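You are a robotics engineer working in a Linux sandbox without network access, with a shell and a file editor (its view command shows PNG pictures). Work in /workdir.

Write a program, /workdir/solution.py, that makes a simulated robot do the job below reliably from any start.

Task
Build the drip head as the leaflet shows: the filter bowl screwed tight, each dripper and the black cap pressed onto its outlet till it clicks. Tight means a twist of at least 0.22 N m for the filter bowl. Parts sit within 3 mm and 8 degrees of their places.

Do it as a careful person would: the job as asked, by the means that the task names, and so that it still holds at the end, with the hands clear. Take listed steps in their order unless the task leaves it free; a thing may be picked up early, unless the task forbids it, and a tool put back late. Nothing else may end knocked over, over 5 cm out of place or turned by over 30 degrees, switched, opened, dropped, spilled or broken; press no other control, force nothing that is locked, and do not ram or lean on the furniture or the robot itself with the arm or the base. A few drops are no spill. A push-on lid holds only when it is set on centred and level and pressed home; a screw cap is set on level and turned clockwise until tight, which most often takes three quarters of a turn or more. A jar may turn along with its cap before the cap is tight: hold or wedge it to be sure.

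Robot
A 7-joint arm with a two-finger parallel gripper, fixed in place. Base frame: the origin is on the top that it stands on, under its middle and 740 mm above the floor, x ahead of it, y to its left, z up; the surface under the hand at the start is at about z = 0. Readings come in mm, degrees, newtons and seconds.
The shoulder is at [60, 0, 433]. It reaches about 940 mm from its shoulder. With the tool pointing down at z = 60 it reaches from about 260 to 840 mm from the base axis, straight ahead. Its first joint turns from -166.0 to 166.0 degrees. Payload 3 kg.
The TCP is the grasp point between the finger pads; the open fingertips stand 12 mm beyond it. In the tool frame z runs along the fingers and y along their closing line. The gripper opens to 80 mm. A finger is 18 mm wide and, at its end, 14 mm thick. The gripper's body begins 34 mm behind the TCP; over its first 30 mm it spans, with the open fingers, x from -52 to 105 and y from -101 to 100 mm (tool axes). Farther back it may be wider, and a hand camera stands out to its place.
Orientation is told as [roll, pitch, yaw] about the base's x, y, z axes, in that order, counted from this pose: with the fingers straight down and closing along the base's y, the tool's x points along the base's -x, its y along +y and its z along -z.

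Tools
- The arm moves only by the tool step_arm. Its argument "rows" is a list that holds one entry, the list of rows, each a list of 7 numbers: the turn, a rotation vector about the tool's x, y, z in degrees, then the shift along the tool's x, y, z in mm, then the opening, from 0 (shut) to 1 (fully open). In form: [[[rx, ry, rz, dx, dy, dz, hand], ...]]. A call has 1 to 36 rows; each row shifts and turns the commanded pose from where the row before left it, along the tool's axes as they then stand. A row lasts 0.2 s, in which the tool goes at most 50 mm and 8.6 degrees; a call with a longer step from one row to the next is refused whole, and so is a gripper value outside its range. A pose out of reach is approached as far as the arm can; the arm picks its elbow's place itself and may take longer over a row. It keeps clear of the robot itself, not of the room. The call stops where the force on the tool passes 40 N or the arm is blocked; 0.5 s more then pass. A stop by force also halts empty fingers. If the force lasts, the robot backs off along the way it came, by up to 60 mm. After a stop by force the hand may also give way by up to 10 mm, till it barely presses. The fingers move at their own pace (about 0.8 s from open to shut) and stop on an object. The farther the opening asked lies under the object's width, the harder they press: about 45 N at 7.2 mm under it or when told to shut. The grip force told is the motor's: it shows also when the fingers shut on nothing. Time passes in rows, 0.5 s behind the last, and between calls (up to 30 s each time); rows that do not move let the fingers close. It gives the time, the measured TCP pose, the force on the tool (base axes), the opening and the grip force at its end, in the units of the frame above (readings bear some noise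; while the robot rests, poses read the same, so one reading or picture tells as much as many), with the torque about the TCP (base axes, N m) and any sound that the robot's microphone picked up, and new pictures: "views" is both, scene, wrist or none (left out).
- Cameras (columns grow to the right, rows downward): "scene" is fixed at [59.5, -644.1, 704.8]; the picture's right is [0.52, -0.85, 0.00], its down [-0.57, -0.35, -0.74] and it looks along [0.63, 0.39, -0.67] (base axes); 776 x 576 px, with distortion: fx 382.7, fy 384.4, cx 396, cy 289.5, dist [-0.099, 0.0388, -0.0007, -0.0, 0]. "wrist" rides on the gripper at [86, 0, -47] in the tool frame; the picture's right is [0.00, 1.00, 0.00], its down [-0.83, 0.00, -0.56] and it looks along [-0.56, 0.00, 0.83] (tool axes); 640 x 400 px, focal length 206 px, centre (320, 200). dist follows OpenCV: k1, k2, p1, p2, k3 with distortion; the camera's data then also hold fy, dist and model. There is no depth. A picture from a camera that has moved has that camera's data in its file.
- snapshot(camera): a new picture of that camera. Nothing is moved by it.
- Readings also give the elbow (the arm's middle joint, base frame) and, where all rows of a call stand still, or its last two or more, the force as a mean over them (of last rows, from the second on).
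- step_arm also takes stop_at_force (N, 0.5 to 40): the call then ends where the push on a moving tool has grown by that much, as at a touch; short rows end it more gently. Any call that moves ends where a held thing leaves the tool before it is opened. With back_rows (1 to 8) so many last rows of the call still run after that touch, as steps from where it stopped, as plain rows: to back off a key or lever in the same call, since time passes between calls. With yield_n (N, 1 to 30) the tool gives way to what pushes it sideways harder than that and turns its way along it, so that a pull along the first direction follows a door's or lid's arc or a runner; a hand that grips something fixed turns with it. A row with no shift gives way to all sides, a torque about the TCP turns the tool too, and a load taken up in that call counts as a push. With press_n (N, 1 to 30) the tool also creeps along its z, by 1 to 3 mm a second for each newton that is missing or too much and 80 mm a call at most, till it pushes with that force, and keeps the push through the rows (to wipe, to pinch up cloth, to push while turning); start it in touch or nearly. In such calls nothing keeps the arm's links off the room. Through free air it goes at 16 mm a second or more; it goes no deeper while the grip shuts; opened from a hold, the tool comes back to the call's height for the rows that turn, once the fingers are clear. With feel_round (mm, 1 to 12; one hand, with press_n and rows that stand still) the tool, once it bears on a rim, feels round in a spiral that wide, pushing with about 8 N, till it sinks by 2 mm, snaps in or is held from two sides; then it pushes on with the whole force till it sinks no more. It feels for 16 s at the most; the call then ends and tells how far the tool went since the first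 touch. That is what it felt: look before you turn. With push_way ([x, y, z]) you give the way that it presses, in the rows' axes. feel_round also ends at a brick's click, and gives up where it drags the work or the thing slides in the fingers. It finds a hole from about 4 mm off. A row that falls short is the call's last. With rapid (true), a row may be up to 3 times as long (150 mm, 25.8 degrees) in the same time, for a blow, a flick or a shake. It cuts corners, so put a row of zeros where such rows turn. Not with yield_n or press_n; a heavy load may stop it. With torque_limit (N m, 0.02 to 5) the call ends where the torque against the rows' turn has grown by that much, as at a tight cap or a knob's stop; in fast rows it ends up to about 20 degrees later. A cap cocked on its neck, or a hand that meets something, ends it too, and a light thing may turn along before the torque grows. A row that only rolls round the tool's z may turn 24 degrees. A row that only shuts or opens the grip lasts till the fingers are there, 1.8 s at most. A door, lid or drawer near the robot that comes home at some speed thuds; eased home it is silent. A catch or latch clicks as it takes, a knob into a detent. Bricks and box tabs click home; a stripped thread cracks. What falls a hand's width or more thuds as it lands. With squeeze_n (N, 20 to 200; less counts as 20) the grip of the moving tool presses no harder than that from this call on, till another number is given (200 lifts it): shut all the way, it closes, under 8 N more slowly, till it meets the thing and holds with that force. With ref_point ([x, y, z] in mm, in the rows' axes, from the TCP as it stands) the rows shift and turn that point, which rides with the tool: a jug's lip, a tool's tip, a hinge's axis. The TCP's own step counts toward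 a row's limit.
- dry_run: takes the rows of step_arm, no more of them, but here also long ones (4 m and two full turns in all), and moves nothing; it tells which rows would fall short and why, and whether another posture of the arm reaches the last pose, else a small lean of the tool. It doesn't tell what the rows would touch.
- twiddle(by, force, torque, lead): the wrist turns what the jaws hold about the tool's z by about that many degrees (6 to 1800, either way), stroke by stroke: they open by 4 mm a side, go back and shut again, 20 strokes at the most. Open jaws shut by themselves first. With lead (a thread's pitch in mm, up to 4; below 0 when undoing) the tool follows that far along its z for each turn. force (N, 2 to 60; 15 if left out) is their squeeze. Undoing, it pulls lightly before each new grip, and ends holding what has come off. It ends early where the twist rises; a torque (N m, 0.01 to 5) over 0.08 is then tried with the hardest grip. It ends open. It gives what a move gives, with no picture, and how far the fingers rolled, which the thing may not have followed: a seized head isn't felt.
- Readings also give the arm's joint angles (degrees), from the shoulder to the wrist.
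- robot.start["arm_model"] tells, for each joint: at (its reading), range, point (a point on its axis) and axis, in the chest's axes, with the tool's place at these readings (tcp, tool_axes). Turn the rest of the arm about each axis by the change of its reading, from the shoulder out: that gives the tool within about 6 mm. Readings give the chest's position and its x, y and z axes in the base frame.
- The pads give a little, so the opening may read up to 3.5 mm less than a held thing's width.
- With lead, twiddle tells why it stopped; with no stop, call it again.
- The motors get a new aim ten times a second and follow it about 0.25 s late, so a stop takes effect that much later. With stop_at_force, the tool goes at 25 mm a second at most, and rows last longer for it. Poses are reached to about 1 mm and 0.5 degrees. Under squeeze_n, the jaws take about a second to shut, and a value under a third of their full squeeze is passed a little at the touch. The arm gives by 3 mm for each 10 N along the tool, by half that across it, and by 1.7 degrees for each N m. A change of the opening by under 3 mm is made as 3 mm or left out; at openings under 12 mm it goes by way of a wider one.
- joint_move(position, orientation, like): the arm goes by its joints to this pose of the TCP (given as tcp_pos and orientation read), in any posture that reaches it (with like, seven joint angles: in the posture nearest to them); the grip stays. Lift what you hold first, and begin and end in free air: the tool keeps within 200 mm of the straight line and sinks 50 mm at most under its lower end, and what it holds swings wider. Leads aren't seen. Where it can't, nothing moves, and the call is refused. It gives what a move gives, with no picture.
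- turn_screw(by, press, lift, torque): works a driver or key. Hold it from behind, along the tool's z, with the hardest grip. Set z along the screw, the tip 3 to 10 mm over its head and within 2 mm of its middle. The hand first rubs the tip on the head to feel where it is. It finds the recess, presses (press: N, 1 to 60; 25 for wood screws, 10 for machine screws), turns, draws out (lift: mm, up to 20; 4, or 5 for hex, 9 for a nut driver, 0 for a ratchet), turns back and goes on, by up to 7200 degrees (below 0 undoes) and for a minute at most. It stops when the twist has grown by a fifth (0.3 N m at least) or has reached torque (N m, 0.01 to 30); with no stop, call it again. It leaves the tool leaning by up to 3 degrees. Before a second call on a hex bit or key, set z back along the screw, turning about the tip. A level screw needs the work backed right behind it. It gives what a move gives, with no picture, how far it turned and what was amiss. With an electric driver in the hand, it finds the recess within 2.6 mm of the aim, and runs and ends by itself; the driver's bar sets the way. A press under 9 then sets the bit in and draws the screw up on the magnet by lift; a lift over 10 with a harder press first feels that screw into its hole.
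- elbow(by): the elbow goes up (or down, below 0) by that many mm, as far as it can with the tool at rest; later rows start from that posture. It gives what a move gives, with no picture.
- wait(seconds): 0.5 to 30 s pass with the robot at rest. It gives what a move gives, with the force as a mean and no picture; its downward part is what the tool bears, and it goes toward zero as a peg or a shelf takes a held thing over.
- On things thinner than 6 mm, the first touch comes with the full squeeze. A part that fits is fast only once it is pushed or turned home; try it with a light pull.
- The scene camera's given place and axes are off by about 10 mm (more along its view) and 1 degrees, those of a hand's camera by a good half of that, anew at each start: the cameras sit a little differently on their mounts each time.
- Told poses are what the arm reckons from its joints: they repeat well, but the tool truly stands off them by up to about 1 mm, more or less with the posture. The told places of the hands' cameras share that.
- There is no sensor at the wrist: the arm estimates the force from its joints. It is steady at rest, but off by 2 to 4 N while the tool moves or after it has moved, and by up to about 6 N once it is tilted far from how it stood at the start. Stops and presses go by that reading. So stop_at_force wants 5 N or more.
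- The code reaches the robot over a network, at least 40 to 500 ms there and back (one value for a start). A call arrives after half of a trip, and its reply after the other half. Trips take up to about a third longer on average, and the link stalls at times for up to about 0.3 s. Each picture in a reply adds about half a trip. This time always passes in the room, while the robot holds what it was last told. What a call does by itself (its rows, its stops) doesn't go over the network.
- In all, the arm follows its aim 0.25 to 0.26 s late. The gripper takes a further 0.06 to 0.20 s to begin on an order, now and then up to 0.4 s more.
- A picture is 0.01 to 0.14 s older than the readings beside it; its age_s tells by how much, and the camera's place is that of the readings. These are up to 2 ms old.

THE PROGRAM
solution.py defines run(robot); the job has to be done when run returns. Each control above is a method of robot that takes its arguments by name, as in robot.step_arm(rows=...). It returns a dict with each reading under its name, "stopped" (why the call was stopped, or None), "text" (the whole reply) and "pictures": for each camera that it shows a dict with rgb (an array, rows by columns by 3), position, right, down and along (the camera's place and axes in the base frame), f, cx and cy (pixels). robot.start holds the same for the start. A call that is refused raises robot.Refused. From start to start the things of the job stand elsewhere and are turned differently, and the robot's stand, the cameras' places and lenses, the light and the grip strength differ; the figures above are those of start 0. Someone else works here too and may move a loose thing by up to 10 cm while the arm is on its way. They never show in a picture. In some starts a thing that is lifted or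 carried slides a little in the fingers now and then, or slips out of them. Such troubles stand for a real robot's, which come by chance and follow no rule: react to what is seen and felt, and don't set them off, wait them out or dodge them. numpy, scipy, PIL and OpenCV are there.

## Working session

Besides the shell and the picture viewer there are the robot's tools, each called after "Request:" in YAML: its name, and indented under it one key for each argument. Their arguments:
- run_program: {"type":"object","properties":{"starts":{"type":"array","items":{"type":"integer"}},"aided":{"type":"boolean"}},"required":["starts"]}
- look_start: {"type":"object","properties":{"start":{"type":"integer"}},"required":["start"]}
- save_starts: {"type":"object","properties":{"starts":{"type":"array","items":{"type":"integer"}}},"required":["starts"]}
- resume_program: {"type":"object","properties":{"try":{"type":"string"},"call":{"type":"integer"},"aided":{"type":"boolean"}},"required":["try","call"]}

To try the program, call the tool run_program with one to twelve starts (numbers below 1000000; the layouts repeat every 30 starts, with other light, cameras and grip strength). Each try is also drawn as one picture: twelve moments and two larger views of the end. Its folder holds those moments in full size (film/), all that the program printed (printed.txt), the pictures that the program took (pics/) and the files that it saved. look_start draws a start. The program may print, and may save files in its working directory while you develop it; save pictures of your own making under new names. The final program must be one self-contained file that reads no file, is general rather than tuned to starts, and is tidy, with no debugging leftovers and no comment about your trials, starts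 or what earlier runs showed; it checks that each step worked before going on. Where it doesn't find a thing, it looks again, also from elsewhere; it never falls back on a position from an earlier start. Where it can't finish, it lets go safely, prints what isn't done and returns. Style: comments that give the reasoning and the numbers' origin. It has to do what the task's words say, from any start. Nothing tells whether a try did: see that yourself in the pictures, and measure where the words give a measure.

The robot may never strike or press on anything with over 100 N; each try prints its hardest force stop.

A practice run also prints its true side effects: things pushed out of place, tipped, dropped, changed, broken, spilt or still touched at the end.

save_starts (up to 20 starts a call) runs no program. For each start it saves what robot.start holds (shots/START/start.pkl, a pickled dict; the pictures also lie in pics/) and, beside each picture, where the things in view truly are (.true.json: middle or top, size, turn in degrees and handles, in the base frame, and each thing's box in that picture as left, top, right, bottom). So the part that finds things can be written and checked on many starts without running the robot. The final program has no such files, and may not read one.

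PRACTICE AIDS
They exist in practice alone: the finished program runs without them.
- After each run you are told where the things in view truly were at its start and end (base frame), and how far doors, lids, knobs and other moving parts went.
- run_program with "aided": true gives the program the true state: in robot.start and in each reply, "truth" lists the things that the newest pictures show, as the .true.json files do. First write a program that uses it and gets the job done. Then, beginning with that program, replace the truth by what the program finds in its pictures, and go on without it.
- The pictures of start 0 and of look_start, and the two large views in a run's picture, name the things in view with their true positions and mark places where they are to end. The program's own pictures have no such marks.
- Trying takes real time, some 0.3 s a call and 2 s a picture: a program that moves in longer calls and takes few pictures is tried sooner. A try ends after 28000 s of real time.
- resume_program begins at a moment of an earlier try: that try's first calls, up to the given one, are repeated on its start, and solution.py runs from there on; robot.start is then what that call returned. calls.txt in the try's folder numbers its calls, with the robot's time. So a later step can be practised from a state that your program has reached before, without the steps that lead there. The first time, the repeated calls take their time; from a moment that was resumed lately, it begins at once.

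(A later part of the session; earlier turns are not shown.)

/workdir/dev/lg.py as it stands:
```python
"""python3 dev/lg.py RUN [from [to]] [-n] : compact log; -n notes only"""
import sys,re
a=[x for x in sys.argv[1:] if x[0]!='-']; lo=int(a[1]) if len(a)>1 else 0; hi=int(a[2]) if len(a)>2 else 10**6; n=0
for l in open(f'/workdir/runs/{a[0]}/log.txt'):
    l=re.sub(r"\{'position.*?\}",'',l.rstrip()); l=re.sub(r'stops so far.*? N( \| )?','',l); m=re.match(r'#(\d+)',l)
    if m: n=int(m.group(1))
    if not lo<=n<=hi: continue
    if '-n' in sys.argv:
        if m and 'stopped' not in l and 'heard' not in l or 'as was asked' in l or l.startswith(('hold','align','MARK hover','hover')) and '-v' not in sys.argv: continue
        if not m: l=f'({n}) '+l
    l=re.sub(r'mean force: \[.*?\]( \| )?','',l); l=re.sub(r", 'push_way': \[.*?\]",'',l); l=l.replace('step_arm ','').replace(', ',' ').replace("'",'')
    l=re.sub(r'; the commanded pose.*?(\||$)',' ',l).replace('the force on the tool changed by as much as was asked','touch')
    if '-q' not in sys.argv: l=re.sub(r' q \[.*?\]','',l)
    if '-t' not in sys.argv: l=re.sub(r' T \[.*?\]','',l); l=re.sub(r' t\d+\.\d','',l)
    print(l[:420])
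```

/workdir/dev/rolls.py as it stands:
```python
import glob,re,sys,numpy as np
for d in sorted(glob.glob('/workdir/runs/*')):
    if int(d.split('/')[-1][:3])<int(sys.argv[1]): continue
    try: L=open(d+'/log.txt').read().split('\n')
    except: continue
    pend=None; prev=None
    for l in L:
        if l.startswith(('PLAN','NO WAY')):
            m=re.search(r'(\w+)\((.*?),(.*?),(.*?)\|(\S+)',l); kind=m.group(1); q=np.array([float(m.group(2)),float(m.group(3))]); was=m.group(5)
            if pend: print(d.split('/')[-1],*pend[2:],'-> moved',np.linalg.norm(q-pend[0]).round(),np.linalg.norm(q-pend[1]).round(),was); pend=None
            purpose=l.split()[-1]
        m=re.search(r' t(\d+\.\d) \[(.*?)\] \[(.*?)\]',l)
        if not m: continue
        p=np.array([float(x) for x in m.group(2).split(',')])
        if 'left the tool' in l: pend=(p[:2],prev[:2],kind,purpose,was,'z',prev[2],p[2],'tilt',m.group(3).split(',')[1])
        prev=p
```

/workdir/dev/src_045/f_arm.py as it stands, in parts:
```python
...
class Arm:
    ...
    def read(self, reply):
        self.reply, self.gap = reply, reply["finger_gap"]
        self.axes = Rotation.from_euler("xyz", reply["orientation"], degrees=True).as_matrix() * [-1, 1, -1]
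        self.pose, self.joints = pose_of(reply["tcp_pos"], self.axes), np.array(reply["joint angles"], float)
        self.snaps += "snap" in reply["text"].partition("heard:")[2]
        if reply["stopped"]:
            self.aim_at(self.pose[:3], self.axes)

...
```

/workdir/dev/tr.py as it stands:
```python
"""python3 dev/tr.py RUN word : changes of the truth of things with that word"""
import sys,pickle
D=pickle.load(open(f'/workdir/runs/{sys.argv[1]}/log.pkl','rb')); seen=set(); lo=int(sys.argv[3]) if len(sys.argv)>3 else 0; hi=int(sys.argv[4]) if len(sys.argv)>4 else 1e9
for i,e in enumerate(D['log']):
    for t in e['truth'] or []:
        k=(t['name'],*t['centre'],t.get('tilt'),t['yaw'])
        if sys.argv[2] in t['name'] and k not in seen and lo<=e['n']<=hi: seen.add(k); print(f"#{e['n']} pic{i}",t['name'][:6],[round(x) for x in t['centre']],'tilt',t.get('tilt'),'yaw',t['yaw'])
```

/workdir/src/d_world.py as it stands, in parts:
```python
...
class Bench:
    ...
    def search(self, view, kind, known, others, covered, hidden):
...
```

View /workdir/dev/a.png

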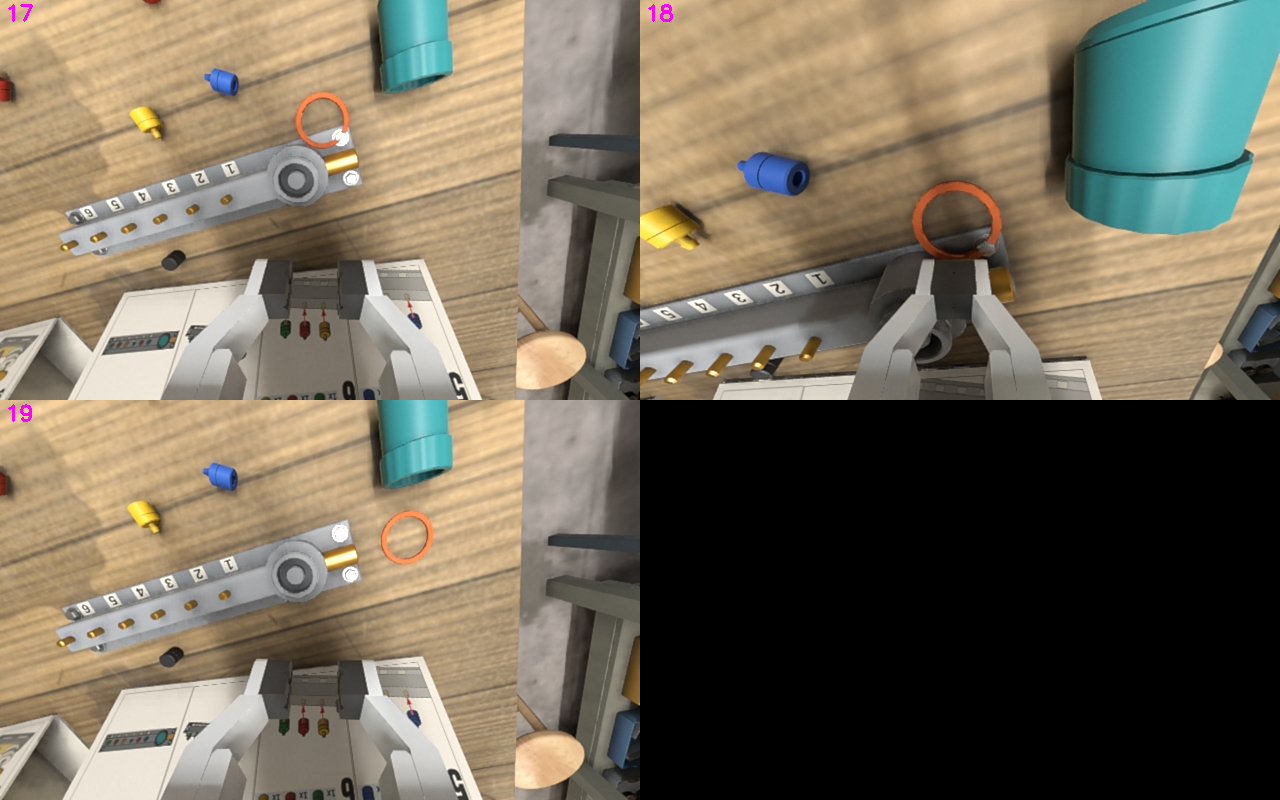

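```bash
cd /workdir && cat src/c_parts.py; cat dev/drop.py; cat dev/final.py dev/run_final.py
```

```text
def resting(kind, place, axis, floor=0.0):
    """The part with its middle over `place` and its lowest point on `floor`."""
    part = Part(kind, np.zeros(3), np.asarray(axis, float))
    lowest = min(h * axis[2] - radius * np.hypot(*axis[:2]) for radius, *ends in part.shape for h in ends)
    part.foot = np.array([*(place[:2] - part.middle[:2]), floor - lowest])
    return part


def lying_axis(kind, angle):
    """The bowl lies on its collar and on its closed end, which is 3 degrees lower."""
    return unit(heading(angle) - UP * (0.052 if kind == "bowl" else 0.0))


def stances(kind, place, step):
    """The ways in which a part can rest at a place."""
    if kind == "gasket":
        return [resting(kind, place, UP, REST_TOP), resting(kind, place, UP)]
    turns = np.arange(0.0, 180.0 if len(SHAPES[kind]) == 1 else 360.0, step)
    axes = [UP, -UP] if kind == "bowl" else [UP]
    return [resting(kind, place, axis) for axis in axes + [lying_axis(kind, angle) for angle in turns]]


def silhouette(view, part, border):
    """The part's mask in a patch of the picture, a rim round it, and the patch's top left pixel."""
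    outlines = [view.project(points) for points in part.rims()]
    corner = np.floor(np.vstack(outlines).min(axis=0)).astype(int) - border
    size = np.minimum(np.ceil(np.vstack(outlines).max(axis=0)).astype(int) + border - corner, 500)
    fine = np.zeros(size[::-1] * 3, np.uint8)

    def fill(outline, value):
        cv2.fillConvexPoly(fine, cv2.convexHull(np.int32((outline - corner) * 3 + 1.5)), value)

    for outline in outlines:
        fill(outline, 255)
    if part.kind == "gasket":
        fill(view.project(part.middle + circle(part.axis, 24) * (GASKET_BORE - 0.5)), 0)
    mask = cv2.resize(fine, tuple(size), interpolation=cv2.INTER_AREA).astype(np.float32) / 255
    disc = cv2.getStructuringElement(cv2.MORPH_ELLIPSE, (2 * border - 1,) * 2)
    return mask, cv2.dilate(mask, disc) - mask, corner


def patch(image, corner, size, outside=0.0):
    return cv2.warpAffine(image, np.float32([[1, 0, -corner[0]], [0, 1, -corner[1]]]), tuple(size[::-1]),
                          flags=cv2.INTER_NEAREST, borderValue=outside)


def pixels_per_mm(view, point):
    return view.focal / max((point - view.place) @ view.axes[:, 2], 30.0)


def agreement(view, part, like, known):
    """Overlap over union of the silhouette and the likeness where that is `known`, and the share known."""
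    mask, rim, corner = silhouette(view, part, int(3 + 5 * pixels_per_mm(view, part.middle)))
    like, known = patch(like, corner, mask.shape), patch(known, corner, mask.shape)
    overlap = (np.minimum(mask, like) * known).sum()
    union = (np.maximum(mask, like * (mask + rim)) * known).sum()
    return overlap / (union + 1e-6), (mask * known).sum() / (mask.sum() + 1e-6)


def outline_error(view, part, cover, known):
    """How far the outline seen lies off the part's, in mm. Unlike the overlap, this weighs a dripper's thin
    nozzle heavily. Blur shifts the whole outline by up to a pixel, which does not count."""
    scale = pixels_per_mm(view, part.middle)
    mask, rim, corner = silhouette(view, part, int(2 + 10 * scale))
    cover, counted = patch(cover, corner, mask.shape), patch(known, corner, mask.shape) * (mask + rim)
    mask, cover, counted = (cv2.resize(image, None, fx=3, fy=3) for image in (mask, cover, counted))
    outside, inside = (cv2.distanceTransform(np.uint8(side), cv2.DIST_L2, 3) / 3 for side in (mask < 0.5, mask >= 0.5))
    off = outside - np.minimum(inside, 1 + 2 * scale) - np.array([-1.0, -0.5, 0.0, 0.5])[:, None, None]
    error = ((cover - (off < 0)) * off * counted).sum(axis=(1, 2)).min() / 9 / scale ** 3
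    return np.sqrt(error / (part.grip_length + 2 * part.shape[0][0]))


def coverage(view, part):
    """How much of each pixel a coloured part covers, judged against its own tint as this view shows it."""
    tint = contrast(view, part) / (view.light + 6)
    mask, _, corner = silhouette(view, part, 2)
    weight = mask * patch(view.likeness(part.kind), corner, mask.shape) + 1e-6
    own = max(np.average(patch(tint, corner, mask.shape), weights=weight), 0.01)
    others = np.max([view.likeness(kind) for kind in COLOURS if kind != part.kind], axis=0)
    return ramp(tint / own, 0.45, 0.3) * (1 - cv2.dilate(cv2.erode(others, None), None, iterations=2))


def slide(view, part, evidence, radius):
    """Slides the part over the bench, up to `radius`, to where its silhouette gathers most evidence."""
    scale = pixels_per_mm(view, part.middle)
    mask, _, corner = silhouette(view, part, 2)
    reach = int(radius * scale) + 2
    gain = cv2.matchTemplate(patch(evidence, corner - reach, np.add(mask.shape, 2 * reach)), mask, cv2.TM_CCORR)
    near_best = gain >= gain.max() - 0.02 * abs(gain.max())
    row, column = np.unravel_index(np.argmax(gain), gain.shape)
    labels = ndimage.label(near_best)[0]
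    shift = np.array(ndimage.center_of_mass(labels == labels[row, column]))[::-1] - reach
    place = view.at_height(view.project(part.middle) + shift, part.middle[2])
    return part if place is None else Part(part.kind, part.foot + place - part.middle, part.axis)


def contrast(view, part):
    """A map that is linear in the colours, high on the part and zero on wood in any shade."""
    if part.kind == "black":
        return -view.light - view.warmth
    if part.kind == "screen":
        return -view.warmth
    mask, _, corner = silhouette(view, part, 2)
    weight = mask * patch(view.likeness(part.kind), corner, mask.shape)
    colour = (patch(view.rgb, corner, mask.shape) * weight[..., None]).sum(axis=(0, 1))
    wood = unit(np.array(WOOD))
    return view.rgb @ np.float32(unit(colour - wood * (colour @ wood)))


def part_edges(view, part):
    """The part's edges as the camera sees them, each with the map that shows it."""
    image = contrast(view, part)
    outlines = [cylinder_outline(part.foot, part.axis, cylinder, view.place, 36 if cylinder[0] > 5 else 12)
                for cylinder in part.shape]
    hulls = [cv2.convexHull(np.float32(view.project(points))) for points in part.rims()]
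    for index, edges in enumerate(outlines):
        outer = [all(cv2.pointPolygonTest(hull, tuple(pixel), True) < -1 for hull in hulls[:index] + hulls[index + 1:])
                 for pixel in view.project(edges[:, :3])]
        yield edges[outer], image
    if part.kind == "gasket":       # of its bore the near side shows the upper rim, the far side the lower
        rims = [edge_ring(part.foot + part.axis * h, part.axis, GASKET_BORE, 36) * np.repeat([1, 1, -1], 3)
                for h in (0.0, part.grip_length)]
        facing = ((view.place - rims[0][:, :3]) * rims[0][:, 6:]).sum(axis=1) > 0
        yield np.where(facing[:, None], *rims), image
    if part.kind == "screen" and part.upright:
        yield edge_ring(part.foot + part.axis * part.grip_length, part.axis, SCREEN_BORE, 36), -view.light


def refine(view, part, moved, spread, hidden, reaches=(3, 2, 1.5)):
    """Fits the part's edges; `moved(part, values)` displaces it, by about `spread` at most.
    Returns the part and the share of its edge points that agree."""
    values = np.zeros(len(spread))
    for reach in reaches:
        now = moved(part, values)
        matches = [(edges, *find_edges(view, image, edges, reach, 6, hidden)) for edges, image in part_edges(view, now)]
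        points, found, normals, pixels = (np.concatenate(column) for column in zip(*matches))

        def misfit(trial):
            then = moved(part, trial)
            turn = Rotation.from_rotvec(np.cross(now.axis, then.axis))
            placed = turn.apply(points[:, :3] - now.foot) + then.foot
            return ((view.project(placed) - pixels) * normals).sum(axis=1)[found]

        values, errors = settle(values, misfit, 0 * values, spread, 0.4 * reach)
    return moved(part, values), (abs(errors) < 1.2).sum() / len(found)


def shifted_on_bench(part, values):
    axis = Rotation.from_rotvec(UP * values[2], degrees=True).apply(part.axis)
    return Part(part.kind, part.middle + [*values[:2], 0] - axis * part.grip_length / 2, axis)


def fit_part(view, kind, place, backdrop, hidden):
    """The best stance of a part near `place`, or None. Pixels of the `backdrop`, the known things that may
    be before or behind the part, count only if they have the part's own colour."""
    like = view.likeness(kind)
    known = np.float32(~hidden & (~backdrop | (like > 0.5) & (kind in COLOURS)))
    evidence = (2 * like - 1) * known
    trials = [slide(view, part, evidence, 8 + part.grip_length / 3) for part in stances(kind, place, 15.0)]
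    cover = coverage(view, trials[0]) if len(SHAPES[kind]) > 1 else None

    def fault(part):
        miss = 1 - agreement(view, part, like, known)[0]
        if cover is None:
            return miss + 0.1 * (not part.upright)      # these lie only after a mishap
        return miss + outline_error(view, part, cover, known) / 4

    trials = [refine(view, slide(view, part, evidence, 3), shifted_on_bench, [3, 3, 10], known < 0.5)[0]
              for part in sorted(trials, key=fault)[:3]]
    best = min(trials, key=fault)
    best.match, share = agreement(view, best, like, known)
    best.clarity = trust_in(view, best)
    return best if share > 0.55 else None


def fit_askew(kind, place, views, knowns, solids):
    """A part in any stance near `place` and outside the solids, fitted to its silhouettes in several views."""
    half = Part(kind, place, UP).grip_length / 2

    def posed(values):
        axis = heading(values[3]) * np.cos(values[4]) + UP * np.sin(values[4])
        part = Part(kind, values[:3] - axis * half, axis, clarity=1.0, askew=True)
        part.match = np.mean([agreement(view, part, view.likeness(kind), known)[0] for view, known in zip(views, knowns)])
        return part

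    def fault(values):
        part = posed(values)
        points = part_spheres(part)[:, :3]
        return -part.match - min(nearest(solids, points, most=0.0).min(), points[:, 2].min(), 0) / 100

    bounds = [(place[0] - 30, place[0] + 30), (place[1] - 30, place[1] + 30), (0, 60 + 2 * half), (-200, 200), (-1.6, 1.6)]
    return posed(optimize.differential_evolution(fault, bounds, popsize=10, maxiter=60, polish=False, seed=0).x)


def seeds(view, kind, hidden):
    """Places on the bench where a patch of the kind's colour and of about its size is seen."""
    sample = stances(kind, np.zeros(3), 360.0)[0]
    _, _, stats, centres = cv2.connectedComponentsWithStats(np.uint8((view.likeness(kind) > 0.5) & ~hidden))
    area = 700.0 if kind == "gasket" else 2 * sample.shape[0][0] * sample.grip_length
    for (*_, pixels), centre in zip(stats[1:], centres[1:]):
        place = view.at_height(centre, sample.middle[2]) if pixels > 15 else None
        if place is not None and 0.2 < pixels / pixels_per_mm(view, place) ** 2 / area < 5:
            yield place


def in_sight(view, part, hidden):
    return view.sample(np.float32(hidden), view.project(np.vstack(part.rims(8))), 1.0).mean() < 0.3


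def trust_in(view, part):
    """How well a view can tell a part's stance, 0 to 1: best from close by and from steeply above."""
    sight = view.place - part.middle
    distance = np.linalg.norm(sight)
    return float(min(sight[2] / distance / 0.87, 1) ** 2 * min(220 / distance, 1))


def trust(part):
    return part.match * part.clarity
class Dropper(Spy):
    """test harness: lets go of the held part now and then, mostly near the manifold"""
    def arm_up(s,job,most):
        s.job=job; s.left=most; s.gone=None; s.rng=np.random.default_rng(int(s.start['pictures']['wrist']['rgb'].sum()))
    def maybe(s,o,weight):
        job=s.job
        if job.held is None or job.held is s.gone or o['stopped'] or s.left<=0: return o
        k=job.held.kind; at=job.bench.manifold.to_local(np.array(o['tcp_pos'])).round()
        near=-75<at[0]<300 and abs(at[1])<50; seat=abs(at[1])<4 and min(abs(at[0]-np.append(OUTLETS,0)))<4
        if s.rng.random()>weight*(PSEAT if seat else PNEAR if near else PFAR)*DROP.get(k,1): return o
        s.left-=1; s.gone=job.held
        s.say('DROP',k,at); print('DROP',k,*at.astype(int))
        go=Spy.__getattr__(s,'step_arm')
        go(rows=[[[0,0,0,0,0,0,0. if job.arm.opening>0 else min(width(k)+22,80)/80]]]); o=dict(go(rows=[[[0,0,0,0,0,0,job.arm.opening/80]]*2]))
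        o['stopped']='dropped'; return o
    def joint_move(s,**kw):
        job=s.job
        if job.held is not None and s.left>0 and job.held is not s.gone:    # an extra halt on the last stride to the seat
            a,b=np.array(s.last['tcp_pos']),np.array(kw['position'])
            if np.linalg.norm((a-b)[:2])>30 and abs(job.bench.manifold.to_local(b)[1])<4:
                o=s.maybe(Spy.__getattr__(s,'joint_move')(**dict(kw,position=(a+(b-a)*s.rng.uniform(.3,.85)).tolist())),1)
                if o['stopped']: return o
        return s.maybe(Spy.__getattr__(s,'joint_move')(**kw),1)
def run(robot):
    spy=Dropper(robot); job=Job(spy); spy.arm_up(job,6)
    try:
        try: job.build(); print('DONE')
        except Trouble as t: print('FAIL',t)
        if job.bench: spy.mark(job,'end')
        job.withdraw()
    except Exception: print(traceback.format_exc()[-500:])
    print('calls',spy.n,'clock',spy.last['clock'],'cpu',round(time.process_time()-spy.t0))
    spy.save()
DROP=dict(gasket=.8,screen=.5); PSEAT,PNEAR,PFAR=.05,.4,.004
"""writes the clean solution.py"""
import glob,re
s=''.join(open(f).read() for f in sorted(glob.glob('/workdir/src/*.py')))
s=s[:s.index('\n    def note(self')]
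s=''.join(l for l in s.splitlines(True) if not re.match(r'\s*(self\.note\(|self\.robot\.(mark|say)\(|print\("T:)',l)).replace('Refused as refusal:','Refused:')
open('/workdir/solution.py','w').write(s+open('/workdir/dev/run_final.py').read()); compile(open('/workdir/solution.py').read(),'s','exec')


def run(robot):
    job = Job(robot)
    try:
        job.build()
        print("The drip head is built.")
    except (Trouble, robot.Refused) as trouble:
        print(f"Stopped: {trouble}. Not fitted: {', '.join(job.missing())}.")
    finally:
        job.withdraw()
```

```bash
cd /workdir && cat dev/slips.py | head -40; for n in 040 041 042 043 044 045 046; do echo == $n; grep -h "TROUBLE" runs/${n}_start*/log.txt 2>/dev/null | cut -c1-70 | sort | uniq -c | sort -rn | head -12; done
```

```text
import glob,re,sys
for d in sorted(glob.glob('/workdir/runs/*')):
    if int(d.split('/')[-1][:3])<int(sys.argv[1]): continue
    try: L=open(d+'/log.txt').read().split('\n')
    except: continue
    t0=None; out=[]; picks=0; kind=''; purpose=''; held=0
    for l in L:
        if l.startswith('PLAN'): kind=l.split()[1].split('(')[0]; purpose=l.split()[-1]
        m=re.search(r' t(\d+\.\d) \[(.*?)\]',l)
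        if not m: continue
        t=float(m.group(1)); p=[float(x) for x in m.group(2).split(',')]
        if 'squeeze_n' in l and '35.0' not in l: t0=t; p0=p; picks+=1
        if 'left the tool' in l and t0: out.append(f"{kind[:3]}/{purpose[:1]} {t-t0:.0f}s d{((p[0]-p0[0])**2+(p[1]-p0[1])**2)**.5:.0f} z{p[2]:.0f}")
    if out: print(d.split('/')[-1],picks,'picks:',' | '.join(out))
== 040
== 041
== 042
      7 TROUBLE a move ended early: the held thing left the tool; the commande
      5 TROUBLE the hand met something over the yellow part
      4 TROUBLE no way to take the green part
      3 TROUBLE a move ended early: None
      2 TROUBLE the hand met something over the green part
      1 TROUBLE the yellow part has moved
      1 TROUBLE the red part does not go onto its place
      1 TROUBLE the hand met something over the blue part
      1 TROUBLE the blue part is not in the grip
      1 TROUBLE the blue part has moved
      1 TROUBLE a move ended early: stopped in row 3: the force on the tool pa
== 043
      5 TROUBLE no way to take the green part upright
      3 TROUBLE a move ended early: the held thing left the tool; the commande
      2 TROUBLE the blue part has moved
      1 TROUBLE the red part has moved
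      1 TROUBLE the bowl part has moved
      1 TROUBLE a move ended early: None
== 044
== 045
     37 TROUBLE a move ended early: dropped
      8 TROUBLE a move ended early: the held thing left the tool; the commande
      5 TROUBLE the gasket part was not found
      5 TROUBLE the gasket part has moved
      5 TROUBLE the bowl does not get tight
      5 TROUBLE no way to take the black part upright
      4 TROUBLE no way to take the bowl part upright
      4 TROUBLE a move ended early: the force on the tool passed its limit at 
      3 TROUBLE the bowl part has moved
      2 TROUBLE the screen part is not in the grip
      2 TROUBLE the screen part has moved
      2 TROUBLE the hand met something over the screen part
== 046
     10 TROUBLE a move ended early: the held thing left the tool; the commande
      5 TROUBLE no way to take the red part upright
      1 TROUBLE the red part slipped out
      1 TROUBLE the black part has moved
```

```bash
cd /workdir && python3 dev/slips.py 20 | cut -c1-200 | tail -50; python3 dev/final.py && cp solution.py dev/final_a.py && python3 -m pyflakes solution.py 2>&1 | head; wc solution.py
```

```text
030_start8 2 picks: gas/F 8s d52 z19
032_start3 26 picks: bow/T 44s d2 z157
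032_start4 1 picks: gas/T 4s d240 z95
032_start7 1 picks: gas/T 3s d86 z96
033_start8 34 picks: red/F 10s d2 z38 | red/T 3s d1 z153
035_start26 4 picks: bow/T 3s d1 z130
035_start9 30 picks: blu/F 8s d1 z38
042_start12 20 picks: bow/t 3s d1 z76
042_start14 12 picks: blu/m 4s d107 z65 | red/t 5s d2 z49
042_start19 23 picks: red/m 3s d0 z78
042_start26 18 picks: yel/t 7s d132 z38
042_start6 21 picks: gre/t 8s d4 z59 | gre/t 4s d17 z60
043_start33 19 picks: gre/m 5s d1 z120
043_start38 19 picks: yel/t 7s d18 z41
043_start6 21 picks: bow/m 4s d2 z187
045_start40 50 picks: bow/m 4s d1 z186 | bow/m 2s d1 z130
045_start47 14 picks: blu/s 6s d96 z50
045_start55 34 picks: blu/t 10s d1 z47 | blu/t 13s d1 z48 | yel/t 14s d1 z47 | red/t 11s d2 z47 | red/t 11s d7 z42
046_start60 18 picks: blu/t 4s d6 z45
046_start63 17 picks: red/t 7s d16 z33 | red/s 16s d71 z45 | gre/t 11s d160 z48
046_start65 16 picks: red/s 4s d108 z39 | yel/t 14s d1 z48 | yel/t 7s d2 z46
046_start67 20 picks: red/m 5s d54 z121 | red/t 8s d14 z42
046_start69 21 picks: bow/m 3s d1 z129
046_start71 21 picks: red/t 17s d91 z48
047_start42 17 picks: bow/m 4s d1 z180
047_start45 19 picks: red/t 10s d63 z48
python3.13: No module named pyflakes
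  2086  13357 109125 solution.py
```

```bash
cd /workdir && python3 dev/lg.py 047_start42 -n | cut -c1-200 | tail -60; python3 dev/tr.py 047_start42 bowl | tail -20
```

```text
(37) bowl(716.8,-23.5,27.2|73 m0.94 c0.94) gasket(748.1,-118.8,12.0|up m0.77 c0.91) blue(670.4,128.6,10.0|-85 m0.82 c0.92) green(571.4,-123.5,10.0|49 m0.86 c0.86) red(752.1,387.8,10.0|-166 m0.94 c0.94
(37) MARK step0 call 37
(39) PLAN gasket(749.0,-118.5,12.0|up m0.82 c1.00) [749.0 -118.5 23.7 165.0 0.0] 0.0 [565.3 31.4 66.2 161.6 0.0] 30 mount
(50) DROP gasket [-35. -48.  94.]
(52) TROUBLE a move ended early: dropped
(63) ASKEW gasket(616.1,-1.3,19.3|down m0.80 c1.00) [-0.09  0.64 -0.76]
(63) NO WAY gasket(616.1,-1.3,19.3|down m0.80 c1.00)
(63) PLAN screen(620.0,33.2,31.0|up m0.84 c1.00) [620.0 33.2 52.0 15.0 0.0] 40.0 [678.3 249.2 52.0 20.0 0.0] 55 clear
(81) PLAN gasket(615.0,-7.8,2.0|up m0.88 c1.00) [615.0 -7.8 14.0 -15.0 0.0] 0.0 [565.3 31.4 66.2 -18.4 0.0] 29 mount
(104) gasket proud -0.1 0.76
(104) MARK step1 call 104
(107) PLAN screen(678.1,249.0,31.0|up m0.82 c1.00) [678.1 249.0 46.0 -30.0 0.0] 40.0 [565.3 31.4 82.0 -33.4 0.0] 7 mount
(125) touch 37.1
(130) proud -0.2
(131) MARK step2 call 131
(133) PLAN bowl(717.0,-24.0,27.2|73 m0.95 c1.00) [722.6 -5.3 26.2 73.2 35.0] 64.0 [663.3 -1.1 56.3 100.0 -54.0] 31 turn
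(152) PLAN bowl(664.9,-5.2,35.0|up m0.98 c1.00) [664.9 -5.2 54.0 120.0 0.0] 64.0 [565.3 31.4 94.0 116.6 0.0] 4 mount
#161 joint_move   [665.8 -5.0 179.6] [-0.2 0.1 119.9] F [-1.1 -1.1 0.3] gap 2.6 0.0 stopped: the held thing left the tool 
(161) TROUBLE a move ended early: the held thing left the tool 
(165) PLAN bowl(672.3,-18.9,35.0|up m0.98 c1.00) [672.3 -18.9 54.0 120.0 0.0] 64.0 [565.3 31.4 94.0 116.6 0.0] 4 mount
(176) DROP bowl [ -4.  -7. 167.]
(178) TROUBLE a move ended early: dropped
(185) TROUBLE the bowl part lay loose on its place
(187) DROP bowl [ 51. -25. 177.]
#188 1  [593.4 80.8 177.9] [0.7 -0.5 118.2] F [-2.1 -0.2 -1.6] gap 72.2 0.0 heard: thud
(208) PLAN bowl(713.5,137.2,27.2|74 m0.96 c1.00) [714.0 139.1 33.1 74.1 30.0] 64.0 [715.4 24.6 33.1 80.0 30.0] 86 shift
(223) PLAN bowl(716.2,22.4,27.2|80 m0.96 c1.00) [719.7 41.5 26.2 79.8 45.0] 64.0 [690.1 24.1 54.5 140.0 -48.0] 8 turn
(241) PLAN bowl(689.8,24.5,35.0|up m0.98 c1.00) [689.8 24.5 54.0 150.0 0.0] 64.0 [565.3 31.4 94.0 146.6 0.0] 4 mount
(252) DROP bowl [ -0. -30. 171.]
#253 1  [595.6 29.6 170.9] [-0.1 0.4 103.4] F [0.1 -1.8 -2.4] gap 72.2 0.0 heard: thud
(254) TROUBLE a move ended early: dropped
(260) PLAN bowl(723.7,23.7,35.0|down m0.85 c1.00) [723.7 23.7 54.0 -180.0 0.0] 64.0 [715.1 22.6 54.0 -180.0 0.0] 38 shift
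(274) PLAN bowl(714.8,22.8,35.0|down m0.85 c1.00) [714.8 22.8 54.0 -180.0 30.0] 64.0 [679.3 37.4 36.5 -140.0 -46.0] 35 turn
(282) TROUBLE the bowl part is not in the grip
(286) PLAN bowl(714.5,22.6,35.0|down m0.85 c1.00) [714.5 22.6 54.0 -150.0 30.0] 64.0 [679.3 37.4 36.5 -140.0 -46.0] 34 turn
(293) TROUBLE the bowl part is not in the grip
(297) PLAN bowl(714.2,22.5,35.0|down m0.85 c1.00) [714.2 22.5 54.0 150.0 30.0] 64.0 [714.1 259.7 36.5 120.0 -46.0] 35 turn
(305) TROUBLE the bowl part is not in the grip
(309) PLAN bowl(714.4,22.7,35.0|down m0.85 c1.00) [714.4 22.7 54.0 120.0 30.0] 64.0 [714.1 259.7 36.5 120.0 -46.0] 34 turn
(316) TROUBLE the bowl part is not in the grip
(320) PLAN bowl(714.7,22.5,35.0|down m0.86 c1.00) [714.7 22.5 54.0 90.0 30.0] 64.0 [708.1 257.5 36.5 100.0 -46.0] 34 turn
(327) TROUBLE the bowl part is not in the grip
(329) MARK end call 329
#4 pic0 filter [717, -24, 27] tilt 93 yaw 73.0
#152 pic33 filter [665, -4, 35] tilt 0 yaw -80.0
#165 pic35 filter [672, -18, 35] tilt 0 yaw -75.0
#193 pic37 filter [713, 138, 27] tilt 93 yaw 165.0
#223 pic46 filter [716, 23, 27] tilt 93 yaw 171.0
#241 pic48 filter [689, 25, 35] tilt 0 yaw -154.0
#258 pic50 filter [724, 24, 35] tilt 180 yaw 9.0
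#274 pic53 filter [715, 23, 35] tilt 180 yaw 10.0
#297 pic57 filter [714, 23, 35] tilt 180 yaw 10.0
```

```bash
cd /workdir && for s in 43 44 45 47 48 50 51 52 53 54 58; do echo "== $s"; python3 dev/lg.py 047_start$s -n | grep -E "DROP|ASKEW|TROUBLE|NO WAY|MARK step|clear" | grep -v dropped | cut -c1-100 | head -22; done
```

```text
== 43
(38) MARK step0 call 38
(51) DROP gasket [-36. -48.  94.]
(64) TROUBLE the gasket part slipped out
(93) MARK step1 call 93
(123) MARK step2 call 123
(169) DROP bowl [-47. -25. 186.]
(221) DROP bowl [-46. -24. 186.]
(302) MARK step3 call 302
(351) DROP blue [ 67.  -5. 156.]
(366) TROUBLE the blue part did not click
== 44
(38) MARK step0 call 38
(51) DROP gasket [-35. -47.  95.]
(63) ASKEW gasket(622.6,30.0,23.1|-24 m0.85 c1.00) [ 0.74 -0.32  0.59]
(63) NO WAY gasket(622.6,30.0,23.1|-24 m0.85 c1.00)
(63) PLAN yellow(639.4,63.2,10.0|-118 m0.95 c1.00) [642.1 68.6 22.3 47.4 20.0] 40.0 [755.2 139.0 22.
(85) ASKEW gasket(623.6,25.9,22.1|down m0.84 c1.00) [-0.7   0.35 -0.62]
(85) NO WAY gasket(623.6,25.9,22.1|down m0.84 c1.00)
(85) PLAN red(656.8,112.4,10.0|-52 m0.93 c1.00) [658.0 110.9 16.9 -36.8 38.0] 40.0 [680.6 213.8 16.7
(109) ASKEW gasket(623.3,25.5,21.7|down m0.80 c1.00) [-0.69  0.33 -0.65]
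(109) NO WAY gasket(623.3,25.5,21.7|down m0.80 c1.00)
(109) PLAN screen(718.0,-20.7,31.0|up m0.93 c0.95) [718.0 -20.7 46.0 120.0 0.0] 40.0 [710.2 -36.0 45
(129) ASKEW gasket(623.7,25.9,21.6|-24 m0.86 c1.00) [ 0.71 -0.32  0.63]
(129) NO WAY gasket(623.7,25.9,21.6|-24 m0.86 c1.00)
(129) PLAN screen(709.7,-35.6,31.0|up m1.00 c0.45) [709.7 -35.6 46.0 -180.0 0.0] 40.0 [710.2 -36.0 4
(149) ASKEW gasket(623.7,25.7,22.0|down m0.86 c1.00) [-0.71  0.32 -0.63]
(149) NO WAY gasket(623.7,25.7,22.0|down m0.86 c1.00)
(149) PLAN screen(710.4,-35.5,31.0|up m1.00 c0.45) [710.4 -35.5 46.0 -180.0 0.0] 40.0 [710.2 -36.0 4
(169) ASKEW gasket(623.7,25.5,22.3|down m0.85 c1.00) [-0.7   0.34 -0.63]
(169) NO WAY gasket(623.7,25.5,22.3|down m0.85 c1.00)
(169) PLAN screen(710.3,-35.5,31.0|up m1.00 c0.45) [710.3 -35.5 46.0 120.0 0.0] 40.0 [710.2 -36.0 45
(189) ASKEW gasket(623.5,25.8,21.3|-25 m0.86 c1.00) [ 0.7  -0.33  0.64]
(189) NO WAY gasket(623.5,25.8,21.3|-25 m0.86 c1.00)
== 45
(32) MARK step0 call 32
(62) MARK step1 call 62
(75) DROP screen [ 36. -48. 110.]
(124) MARK step2 call 124
(252) MARK step3 call 252
(294) MARK step4 call 294
(300) TROUBLE the red part has moved
(354) DROP red [ 74. -42.  95.]
(372) TROUBLE a move ended early: the held thing left the tool 
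(416) MARK step5 call 416
(440) MARK step6 call 440
(484) DROP yellow [184.  -6. 151.]
(502) TROUBLE the yellow part did not click
== 47
(32) MARK step0 call 32
(67) MARK step1 call 67
(79) DROP screen [ 47. -45. 106.]
(149) MARK step2 call 149
(182) DROP bowl [  1. -31. 186.]
(222) TROUBLE the bowl part was not found
(261) TROUBLE the bowl part was not found
(300) TROUBLE the bowl part was not found
(339) TROUBLE the bowl part was not found
(378) TROUBLE the bowl part was not found
== 48
(38) MARK step0 call 38
(55) DROP gasket [-38. -48.  94.]
(71) DROP gasket [-30. -31.  84.]
(83) ASKEW gasket(577.8,52.2,22.0|-31 m0.84 c1.00) [ 0.68 -0.4   0.61]
(83) NO WAY gasket(577.8,52.2,22.0|-31 m0.84 c1.00)
(91) ASKEW gasket(577.9,51.8,22.4|-31 m0.82 c1.00) [ 0.68 -0.4   0.62]
(91) NO WAY gasket(577.9,51.8,22.4|-31 m0.82 c1.00)
(99) ASKEW gasket(577.8,52.0,22.2|-30 m0.84 c1.00) [ 0.69 -0.4   0.6 ]
(99) NO WAY gasket(577.8,52.0,22.2|-30 m0.84 c1.00)
(99) PLAN bowl(681.3,38.0,27.2|-52 m0.99 c1.00) [682.6 36.4 27.1 128.1 0.0] 64.0 [690.9 47.8 27.0 12
(119) ASKEW gasket(577.8,51.8,22.3|-32 m0.84 c1.00) [ 0.67 -0.42  0.61]
(119) NO WAY gasket(577.8,51.8,22.3|-32 m0.84 c1.00)
(119) PLAN bowl(690.8,49.3,27.2|-60 m0.96 c0.86) [691.8 47.6 27.1 120.2 0.0] 64.0 [690.9 47.8 27.0 1
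(139) ASKEW gasket(577.9,52.0,22.0|-31 m0.84 c1.00) [ 0.68 -0.41  0.61]
(139) NO WAY gasket(577.9,52.0,22.0|-31 m0.84 c1.00)
(139) PLAN bowl(689.2,47.2,27.2|-60 m0.98 c0.94) [690.2 45.4 27.1 119.7 0.0] 64.0 [690.9 47.8 27.0 1
(159) ASKEW gasket(578.1,51.9,22.8|-31 m0.83 c1.00) [ 0.7  -0.41  0.59]
(159) NO WAY gasket(578.1,51.9,22.8|-31 m0.83 c1.00)
(159) PLAN bowl(689.7,49.0,27.2|-59 m0.96 c0.86) [690.7 47.3 27.1 121.3 0.0] 64.0 [690.9 47.8 27.0 1
(179) ASKEW gasket(577.9,52.1,22.0|down m0.84 c1.00) [-0.67  0.41 -0.61]
(179) NO WAY gasket(577.9,52.1,22.0|down m0.84 c1.00)
(179) PLAN bowl(691.7,50.1,27.2|-60 m0.97 c0.86) [692.7 48.3 27.1 120.0 0.0] 64.0 [690.9 47.8 27.0 1
== 50
(34) MARK step0 call 34
(46) DROP gasket [-71. -94.  94.]
(71) DROP gasket [ 1. -0. 76.]
(83) MARK step1 call 83
(108) MARK step2 call 108
(140) DROP bowl [ 12. -33. 186.]
(198) DROP bowl [  8. -35. 185.]
(239) TROUBLE the bowl part was not found
(278) TROUBLE the bowl part was not found
(317) TROUBLE the bowl part was not found
(356) TROUBLE the bowl part was not found
(395) TROUBLE the bowl part was not found
== 51
(39) MARK step0 call 39
(73) MARK step1 call 73
(102) MARK step2 call 102
(158) DROP bowl [ 30. -20. 186.]
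(198) TROUBLE the bowl part was not found
(237) TROUBLE the bowl part was not found
(276) TROUBLE the bowl part was not found
(315) TROUBLE the bowl part was not found
(354) TROUBLE the bowl part was not found
== 52
(38) MARK step0 call 38
(51) DROP gasket [-36. -47.  94.]
(57) NO WAY gasket(560.5,82.7,2.0|up m0.87 c0.93)
(66) TROUBLE the gasket part is not in the grip
(71) NO WAY gasket(561.8,83.6,2.0|up m0.87 c1.00)
(71) PLAN bowl(618.8,39.5,27.2|57 m0.97 c1.00) [619.9 41.2 27.1 57.1 0.0] 64.0 [648.9 -12.1 27.1 40.
(87) NO WAY gasket(561.8,83.7,2.0|up m0.85 c1.00)
(87) PLAN blue(695.3,100.7,10.0|-133 m0.84 c0.88) [693.9 99.3 14.0 47.3 0.0] 34.0 [722.1 124.6 14.0 
(101) NO WAY gasket(561.6,83.9,2.0|up m0.86 c1.00)
(103) NO WAY gasket(561.7,83.9,2.0|up m0.86 c1.00)
(105) NO WAY gasket(561.7,83.8,2.0|up m0.86 c1.00)
(107) NO WAY gasket(561.7,83.8,2.0|up m0.85 c1.00)
(109) NO WAY gasket(561.7,83.8,2.0|up m0.85 c1.00)
(111) NO WAY gasket(561.7,83.9,2.0|up m0.86 c1.00)
(113) NO WAY gasket(561.7,83.9,2.0|up m0.86 c1.00)
(115) NO WAY gasket(561.7,83.8,2.0|up m0.86 c1.00)
(115) TROUBLE no way to take the gasket part upright
(119) NO WAY gasket(561.6,83.8,2.0|up m0.86 c1.00)
(121) NO WAY gasket(561.6,84.0,2.0|up m0.85 c1.00)
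(123) NO WAY gasket(561.6,83.9,2.0|up m0.86 c1.00)
(125) NO WAY gasket(561.6,83.9,2.0|up m0.85 c1.00)
(127) NO WAY gasket(561.7,83.9,2.0|up m0.86 c1.00)
== 53
(32) MARK step0 call 32
(46) DROP gasket [-6. -8. 93.]
(61) TROUBLE the gasket part has moved
(70) TROUBLE the gasket part has moved
(79) TROUBLE the gasket part has moved
(85) NO WAY gasket(670.2,122.0,2.0|up m0.76 c1.00)
(85) PLAN yellow(669.4,108.8,10.0|19 m0.94 c1.00) [671.3 109.4 20.0 18.9 0.0] 34.0 [753.7 116.7 19.8
(139) ASKEW gasket(698.1,214.0,39.3|-30 m0.16 c1.00) [ 0.83 -0.47  0.29]
(154) ASKEW gasket(553.6,-87.7,47.5|25 m0.17 c1.00) [0.9  0.42 0.14]
(173) ASKEW gasket(537.3,47.3,32.5|17 m0.17 c1.00) [ 0.9   0.28 -0.33]
(201) ASKEW gasket(638.2,-99.5,45.3|down m0.14 c1.00) [ 0.83 -0.12 -0.54]
(201) TROUBLE the gasket part was not found
(244) ASKEW gasket(800.8,256.2,63.7|-161 m0.14 c1.00) [-0.88 -0.3   0.37]
(279) TROUBLE the gasket part was not found
(316) ASKEW gasket(712.5,232.4,63.8|-8 m0.25 c1.00) [ 0.94 -0.13  0.33]
(331) ASKEW gasket(554.0,-83.7,58.2|30 m0.20 c1.00) [0.87 0.49 0.07]
(350) ASKEW gasket(536.5,184.3,35.9|down m0.21 c1.00) [-0.84 -0.2  -0.51]
(385) ASKEW gasket(567.6,203.2,62.4|94 m0.29 c1.00) [-0.07  1.   -0.03]
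(385) TROUBLE the gasket part was not found
(409) ASKEW gasket(612.7,24.9,51.3|-135 m0.32 c1.00) [-0.69 -0.69  0.22]
(432) ASKEW gasket(782.7,244.1,21.3|down m0.23 c1.00) [ 0.69  0.28 -0.67]
(451) ASKEW gasket(842.2,142.7,46.1|down m0.15 c1.00) [ 0.24 -0.62 -0.74]
== 54
(32) MARK step0 call 32
(61) MARK step1 call 61
(87) MARK step2 call 87
(198) MARK step3 call 198
(253) MARK step4 call 253
(295) MARK step5 call 295
(309) DROP black [151.   1.  75.]
(318) TROUBLE the black part lay loose on its place
(341) DROP black [145.  -9.  94.]
(356) TROUBLE the black part did not click
== 58
(33) MARK step0 call 33
(48) DROP gasket [-15. -21.  88.]
(79) TROUBLE the hand met something over the gasket part
(103) TROUBLE the hand met something over the gasket part
(129) TROUBLE the hand met something over the gasket part
(156) TROUBLE the hand met something over the gasket part
(183) TROUBLE the hand met something over the gasket part
```

```bash
cd /workdir && python3 dev/rolls.py 42 | cut -c1-220 | tail -40; cat dev/load.py; cat dev/ed.py
```

```text
042_start12 bowl turn 73 z 47.3 76.1 tilt  34.9 -> moved 47.0 46.0 72
042_start14 blue mount up z 53.0 65.1 tilt  -19.4 -> moved 17.0 51.0 up
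042_start19 red mount up z 35.3 77.9 tilt  -0.2 -> moved 2.0 2.0 up
042_start26 yellow turn -104 z 38.2 38.0 tilt  0.1 -> moved 21.0 21.0 158
042_start6 green turn -130 z 57.4 58.8 tilt  -33.1 -> moved 21.0 22.0 -63
043_start33 green mount up z 119.9 119.9 tilt  0.2 -> moved 9.0 8.0 -103
043_start38 yellow turn -62 z 47.8 41.4 tilt  -14.6 -> moved 85.0 95.0 145
043_start6 bowl mount up z 129.4 186.9 tilt  -0.2 -> moved 85.0 84.0 7
045_start40 bowl mount up z 129.3 185.5 tilt  -0.2 -> moved 102.0 101.0 -30
045_start40 bowl mount up z 74.0 129.9 tilt  -0.1 -> moved 88.0 87.0 1
045_start47 blue shift 21 z 50.5 50.1 tilt  -0.3 -> moved 82.0 82.0 177
045_start55 blue turn -59 z 47.8 46.9 tilt  0.1 -> moved 6.0 6.0 175
045_start55 blue turn -69 z 48.1 48.0 tilt  23.9 -> moved 24.0 24.0 116
045_start55 yellow turn -40 z 47.4 47.4 tilt  0.1 -> moved 27.0 27.0 10
045_start55 red turn -19 z 48.0 47.0 tilt  0.0 -> moved 18.0 17.0 96
045_start55 red turn 96 z 47.4 42.3 tilt  12.1 -> moved 45.0 42.0 160
046_start60 blue turn -110 z 48.4 45.2 tilt  -5.6 -> moved 43.0 41.0 -142
046_start63 red turn -80 z 47.8 33.0 tilt  49.8 -> moved 210.0 207.0 64
046_start63 red shift 64 z 48.7 45.0 tilt  5.7 -> moved 192.0 195.0 up
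046_start63 green turn -139 z 47.7 48.1 tilt  -33.7 -> moved 1.0 53.0 up
046_start65 red shift 67 z 37.4 39.3 tilt  4.0 -> moved 172.0 134.0 -100
046_start65 yellow turn -58 z 47.5 48.0 tilt  -0.1 -> moved 44.0 44.0 -58
046_start65 yellow turn -58 z 47.7 45.7 tilt  0.6 -> moved 44.0 46.0 -116
046_start67 red mount up z 121.1 120.6 tilt  -0.1 -> moved 85.0 41.0 -120
046_start67 red turn -120 z 48.4 41.5 tilt  -16.8 -> moved 45.0 51.0 -131
046_start69 bowl mount up z 73.0 128.9 tilt  0.1 -> moved 79.0 79.0 98
046_start71 red turn -40 z 47.5 48.2 tilt  -33.9 -> moved 73.0 68.0 -118
047_start42 bowl mount up z 129.0 179.6 tilt  0.1 -> moved 15.0 16.0 up
047_start45 red turn 40 z 47.9 47.6 tilt  -0.1 -> moved 102.0 102.0 -110
exec(open('/workdir/dev/common.py').read())
exec(open('/workdir/dev/dbg.py').read().split('class Spy')[0]); exec('def fmt'+open('/workdir/dev/dbg.py').read().split('def fmt')[1])
def bench_of(st):
    b=Bench(Frame(*st['manifold']),[Frame(*l) for l in st['leaflets']]); b.loose=[Part(*p) for p in st['loose']]; b.fitted=[Part(*p) for p in st['fitted']]
    b.outline=st['outline']; b.tally=np.int16(st.get('tally',np.zeros((2,len(b.LEVELS),*b.cells.shape[:2])))); b.cells=st['cells'].astype(float) if 'tally' in st else b.cells; b.carve([]); b.rails=[Solid(*r) for r in st['rails']]
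    lens=Lens(); lens.mount=st['mount']; lens.gains=st['gains']
    return b,lens
def load(run,mark=None):
    D=pickle.load(open(f'/workdir/runs/{run}/log.pkl','rb')); st=D['marks'][mark][1] if mark else list(D['marks'].values())[-1][1]
    return (D,st,*bench_of(st))
def plot(b,poses=(),gap=40,s=1.3):
    m=b.manifold; im=np.full((int(640*s),int(1000*s),3),255,np.uint8)
    def px(P): L=m.to_local(np.atleast_2d(P)); return np.int32(np.c_[(L[:,0]+300)*s,(330-L[:,1])*s])
    cv2.polylines(im,[px(np.c_[b.outline[:,0],np.zeros(len(b.outline))])],True,(0,150,200))
    for S,c in ((b.fixtures(),(90,90,90)),(b.sheets(),(200,200,200)),(b.clutter,(255,0,255)),(b.rails,(0,150,200))):
        for x in S: cv2.polylines(im,[cv2.convexHull(px(x.corners()))],True,c)
    for x in b.clutter: cv2.putText(im,f'{2*x.half[2]:.0f}',tuple(px(x.middle)[0]),0,.35,(255,0,255))
    C=dict(red=(0,0,255),blue=(255,0,0),green=(0,180,0),yellow=(0,220,220),black=(0,0,0),bowl=(150,150,0),gasket=(0,100,255),screen=(120,120,120))
    for p in b.loose:
        for r in p.rims(): cv2.fillConvexPoly(im,cv2.convexHull(px(r)),C[p.kind])
    cv2.line(im,tuple(px(m.origin)[0]),tuple(px(SHOULDER)[0]),(0,200,0))
    for q in poses:
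        for sp in np.vstack([finger_spheres(gap),HAND[:33]]): cv2.circle(im,tuple(px(tool_axes(q)@sp[:3]+q[:3])[0]),int(sp[3]*s)+1,(255,150,0))
    return im
def sub(f,a,b,n=1):
    f='/workdir/src/'+[x for x in __import__('os').listdir('/workdir/src') if x[0]==f][0]
    s=open(f).read(); assert a in s,(f,a); open(f,'w').write(s.replace(a,b) if n==0 else s.replace(a,b,n))
def between(f,a,b,new):
    f='/workdir/src/'+[x for x in __import__('os').listdir('/workdir/src') if x[0]==f][0]
    s=open(f).read(); i=s.index(a); j=s.index(b,i+1) if b else len(s); open(f,'w').write(s[:i]+new+s[j:])
```

```bash
cd /workdir && cat > dev/dur.py <<'E'
import re,sys,numpy as np
L=open(f'/workdir/runs/{sys.argv[1]}/log.txt').read().split('\n'); prev=None; R=[]
for l in L:
    m=re.search(r' t(\d+\.\d+) \[(.*?)\]',l)
    if not m: continue
    t=float(m.group(1)); p=np.array([float(x) for x in m.group(2).split(',')]); j='joint_move' in l
    if prev and j and prev[2]: R.append((np.linalg.norm(p-prev[1]),t-prev[0]))
    prev=(t,p,j)
R=np.array(R)
for a,b in ((0,10),(10,30),(30,45),(45,60),(60,72),(72,150),(150,250),(250,400)):
    s=R[(R[:,0]>=a)&(R[:,0]<b),1]
    if len(s): print(a,b,len(s),np.percentile(s,[0,25,50,75,100]).round(2))
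E
python3 dev/dur.py 046_start65; python3 dev/lg.py 046_start65 -t | grep -B6 "left the tool" | cut -c1-170 | head -40
```

```text
0 10 67 [1.  1.6 1.7 1.8 3.2]
10 30 8 [1.   1.   1.4  2.42 3.2 ]
30 45 12 [1.1  1.1  1.35 2.42 3.  ]
45 60 25 [1.  1.1 1.2 1.6 1.9]
60 72 19 [ 1.1   1.1   1.6   2.45 10.8 ]
72 150 17 [1.7 2.5 3.  3.1 4.6]
150 250 17 [1.4 2.1 2.9 2.9 3.7]
250 400 3 [2.4  2.55 2.7  2.9  3.1 ]
hover red(382.7,727.1,10.0|67 m0.95 c1.00) red(382.4,726.0,10.0|68 m1.00 c0.00) 0.95 1.0
#239 3  t446.3 [383.1 727.8 46.8] [0.0 10.0 -112.6] F [-0.8 -1.1 -2.6] T [-0.01 -0.06 -0.02] gap 34.0 0.1 
#240 9 {stop_at_force: 10.0} t448.8 [383.2 728.1 15.9] [0.0 10.0 -112.6] F [-1.3 -1.9 -1.0] T [0.08 -0.09 -0.18] gap 34.0 0.0
#241 1 {squeeze_n: 45.0} t449.9 [383.2 727.9 15.2] [0.0 10.0 -112.6] F [-2.2 -1.7 -1.0] T [0.08 -0.15 -0.16] gap 19.0 30.2 
#242 2  t451.1 [383.1 728.0 35.6] [0.0 10.0 -112.6] F [0.1 -1.0 -2.2] T [0.18 0.08 -0.18] gap 19.0 29.9
#243 joint_move   t452.6 [410.6 676.9 37.4] [-0.5 5.8 -137.8] F [-1.5 -0.9 -1.0] T [0.07 -0.1 -0.13] gap 19.0 30.2
#244 joint_move   t454.2 [435.1 633.5 39.3] [0.8 4.0 -160.2] F [0.3 -1.6 -0.8] T [0.17 -0.01 -0.14] gap 0.0 22.7 stopped: the held thing left the tool 
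TROUBLE a move ended early: the held thing left the tool 
--
#381 2  t663.9 [518.7 474.6 36.5] [-0.1 50.0 -58.2] F [-1.0 -1.4 -2.7] T [0.14 0.19 -0.21] gap 19.0 29.8
#382 joint_move   t665.0 [518.5 475.3 47.9] [-0.2 50.0 -58.2] F [-2.0 -2.5 -2.6] T [0.1 0.2 -0.26] gap 19.0 30.0
#383 joint_move   t666.8 [518.5 475.1 48.1] [-8.0 22.2 -59.4] F [-1.2 -1.3 -2.0] T [0.04 0.04 -0.1] gap 19.0 29.9
#384 joint_move   t668.6 [518.9 475.2 48.5] [-0.2 -0.1 -58.0] F [-0.3 -1.2 -1.7] T [0.11 -0.15 -0.25] gap 19.0 30.2
#385 joint_move   t671.4 [518.5 475.4 47.7] [-0.1 0.1 20.9] F [-0.6 -2.1 -2.3] T [0.2 -0.13 -0.12] gap 19.0 29.8
#386 joint_move   t674.2 [518.7 475.2 47.5] [0.0 0.3 100.7] F [-1.4 -2.0 -2.2] T [0.17 -0.19 -0.17] gap 19.0 29.9
#387 joint_move   t676.6 [518.8 475.2 48.0] [0.0 -0.1 162.4] F [-0.5 -0.8 -0.7] T [0.1 -0.11 -0.16] gap 0.0 23.3 stopped: the held thing left the tool 
TROUBLE a move ended early: the held thing left the tool 
--
#396 3  t687.8 [565.7 474.5 48.9] [0.2 -33.9 121.9] F [-2.0 -1.8 -1.7] T [0.21 0.05 -0.15] gap 34.0 0.0 
#397 8 {stop_at_force: 10.0} t690.1 [565.3 475.0 16.7] [0.2 -33.9 121.9] F [-1.0 -2.1 -1.1] T [0.19 0.08 -0.07] gap 34.0 0.1
#398 1 {squeeze_n: 45.0} t691.5 [565.3 474.9 17.4] [0.1 -33.9 121.9] F [-1.5 -1.1 -1.4] T [0.2 0.09 -0.11] gap 19.0 30.2 
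#399 2  t692.6 [565.1 475.3 37.4] [0.0 -34.0 121.9] F [-2.4 -1.6 -0.5] T [0.21 -0.13 -0.27] gap 19.0 29.4
#400 joint_move   t693.8 [565.4 474.6 48.7] [0.0 -33.9 121.9] F [-2.0 -2.4 -2.6] T [0.34 0.11 -0.32] gap 19.0 30.1
#401 joint_move   t695.9 [565.7 474.7 47.7] [0.2 -0.2 121.9] F [0.0 -0.5 -1.2] T [0.14 -0.16 -0.21] gap 19.0 29.8
#402 joint_move   t698.5 [563.8 474.0 45.7] [-0.1 0.6 44.7] F [0.0 -1.1 -0.9] T [0.18 -0.11 -0.21] gap 0.0 23.3 stopped: the held thing left the tool 
TROUBLE a move ended early: the held thing left the tool 
```

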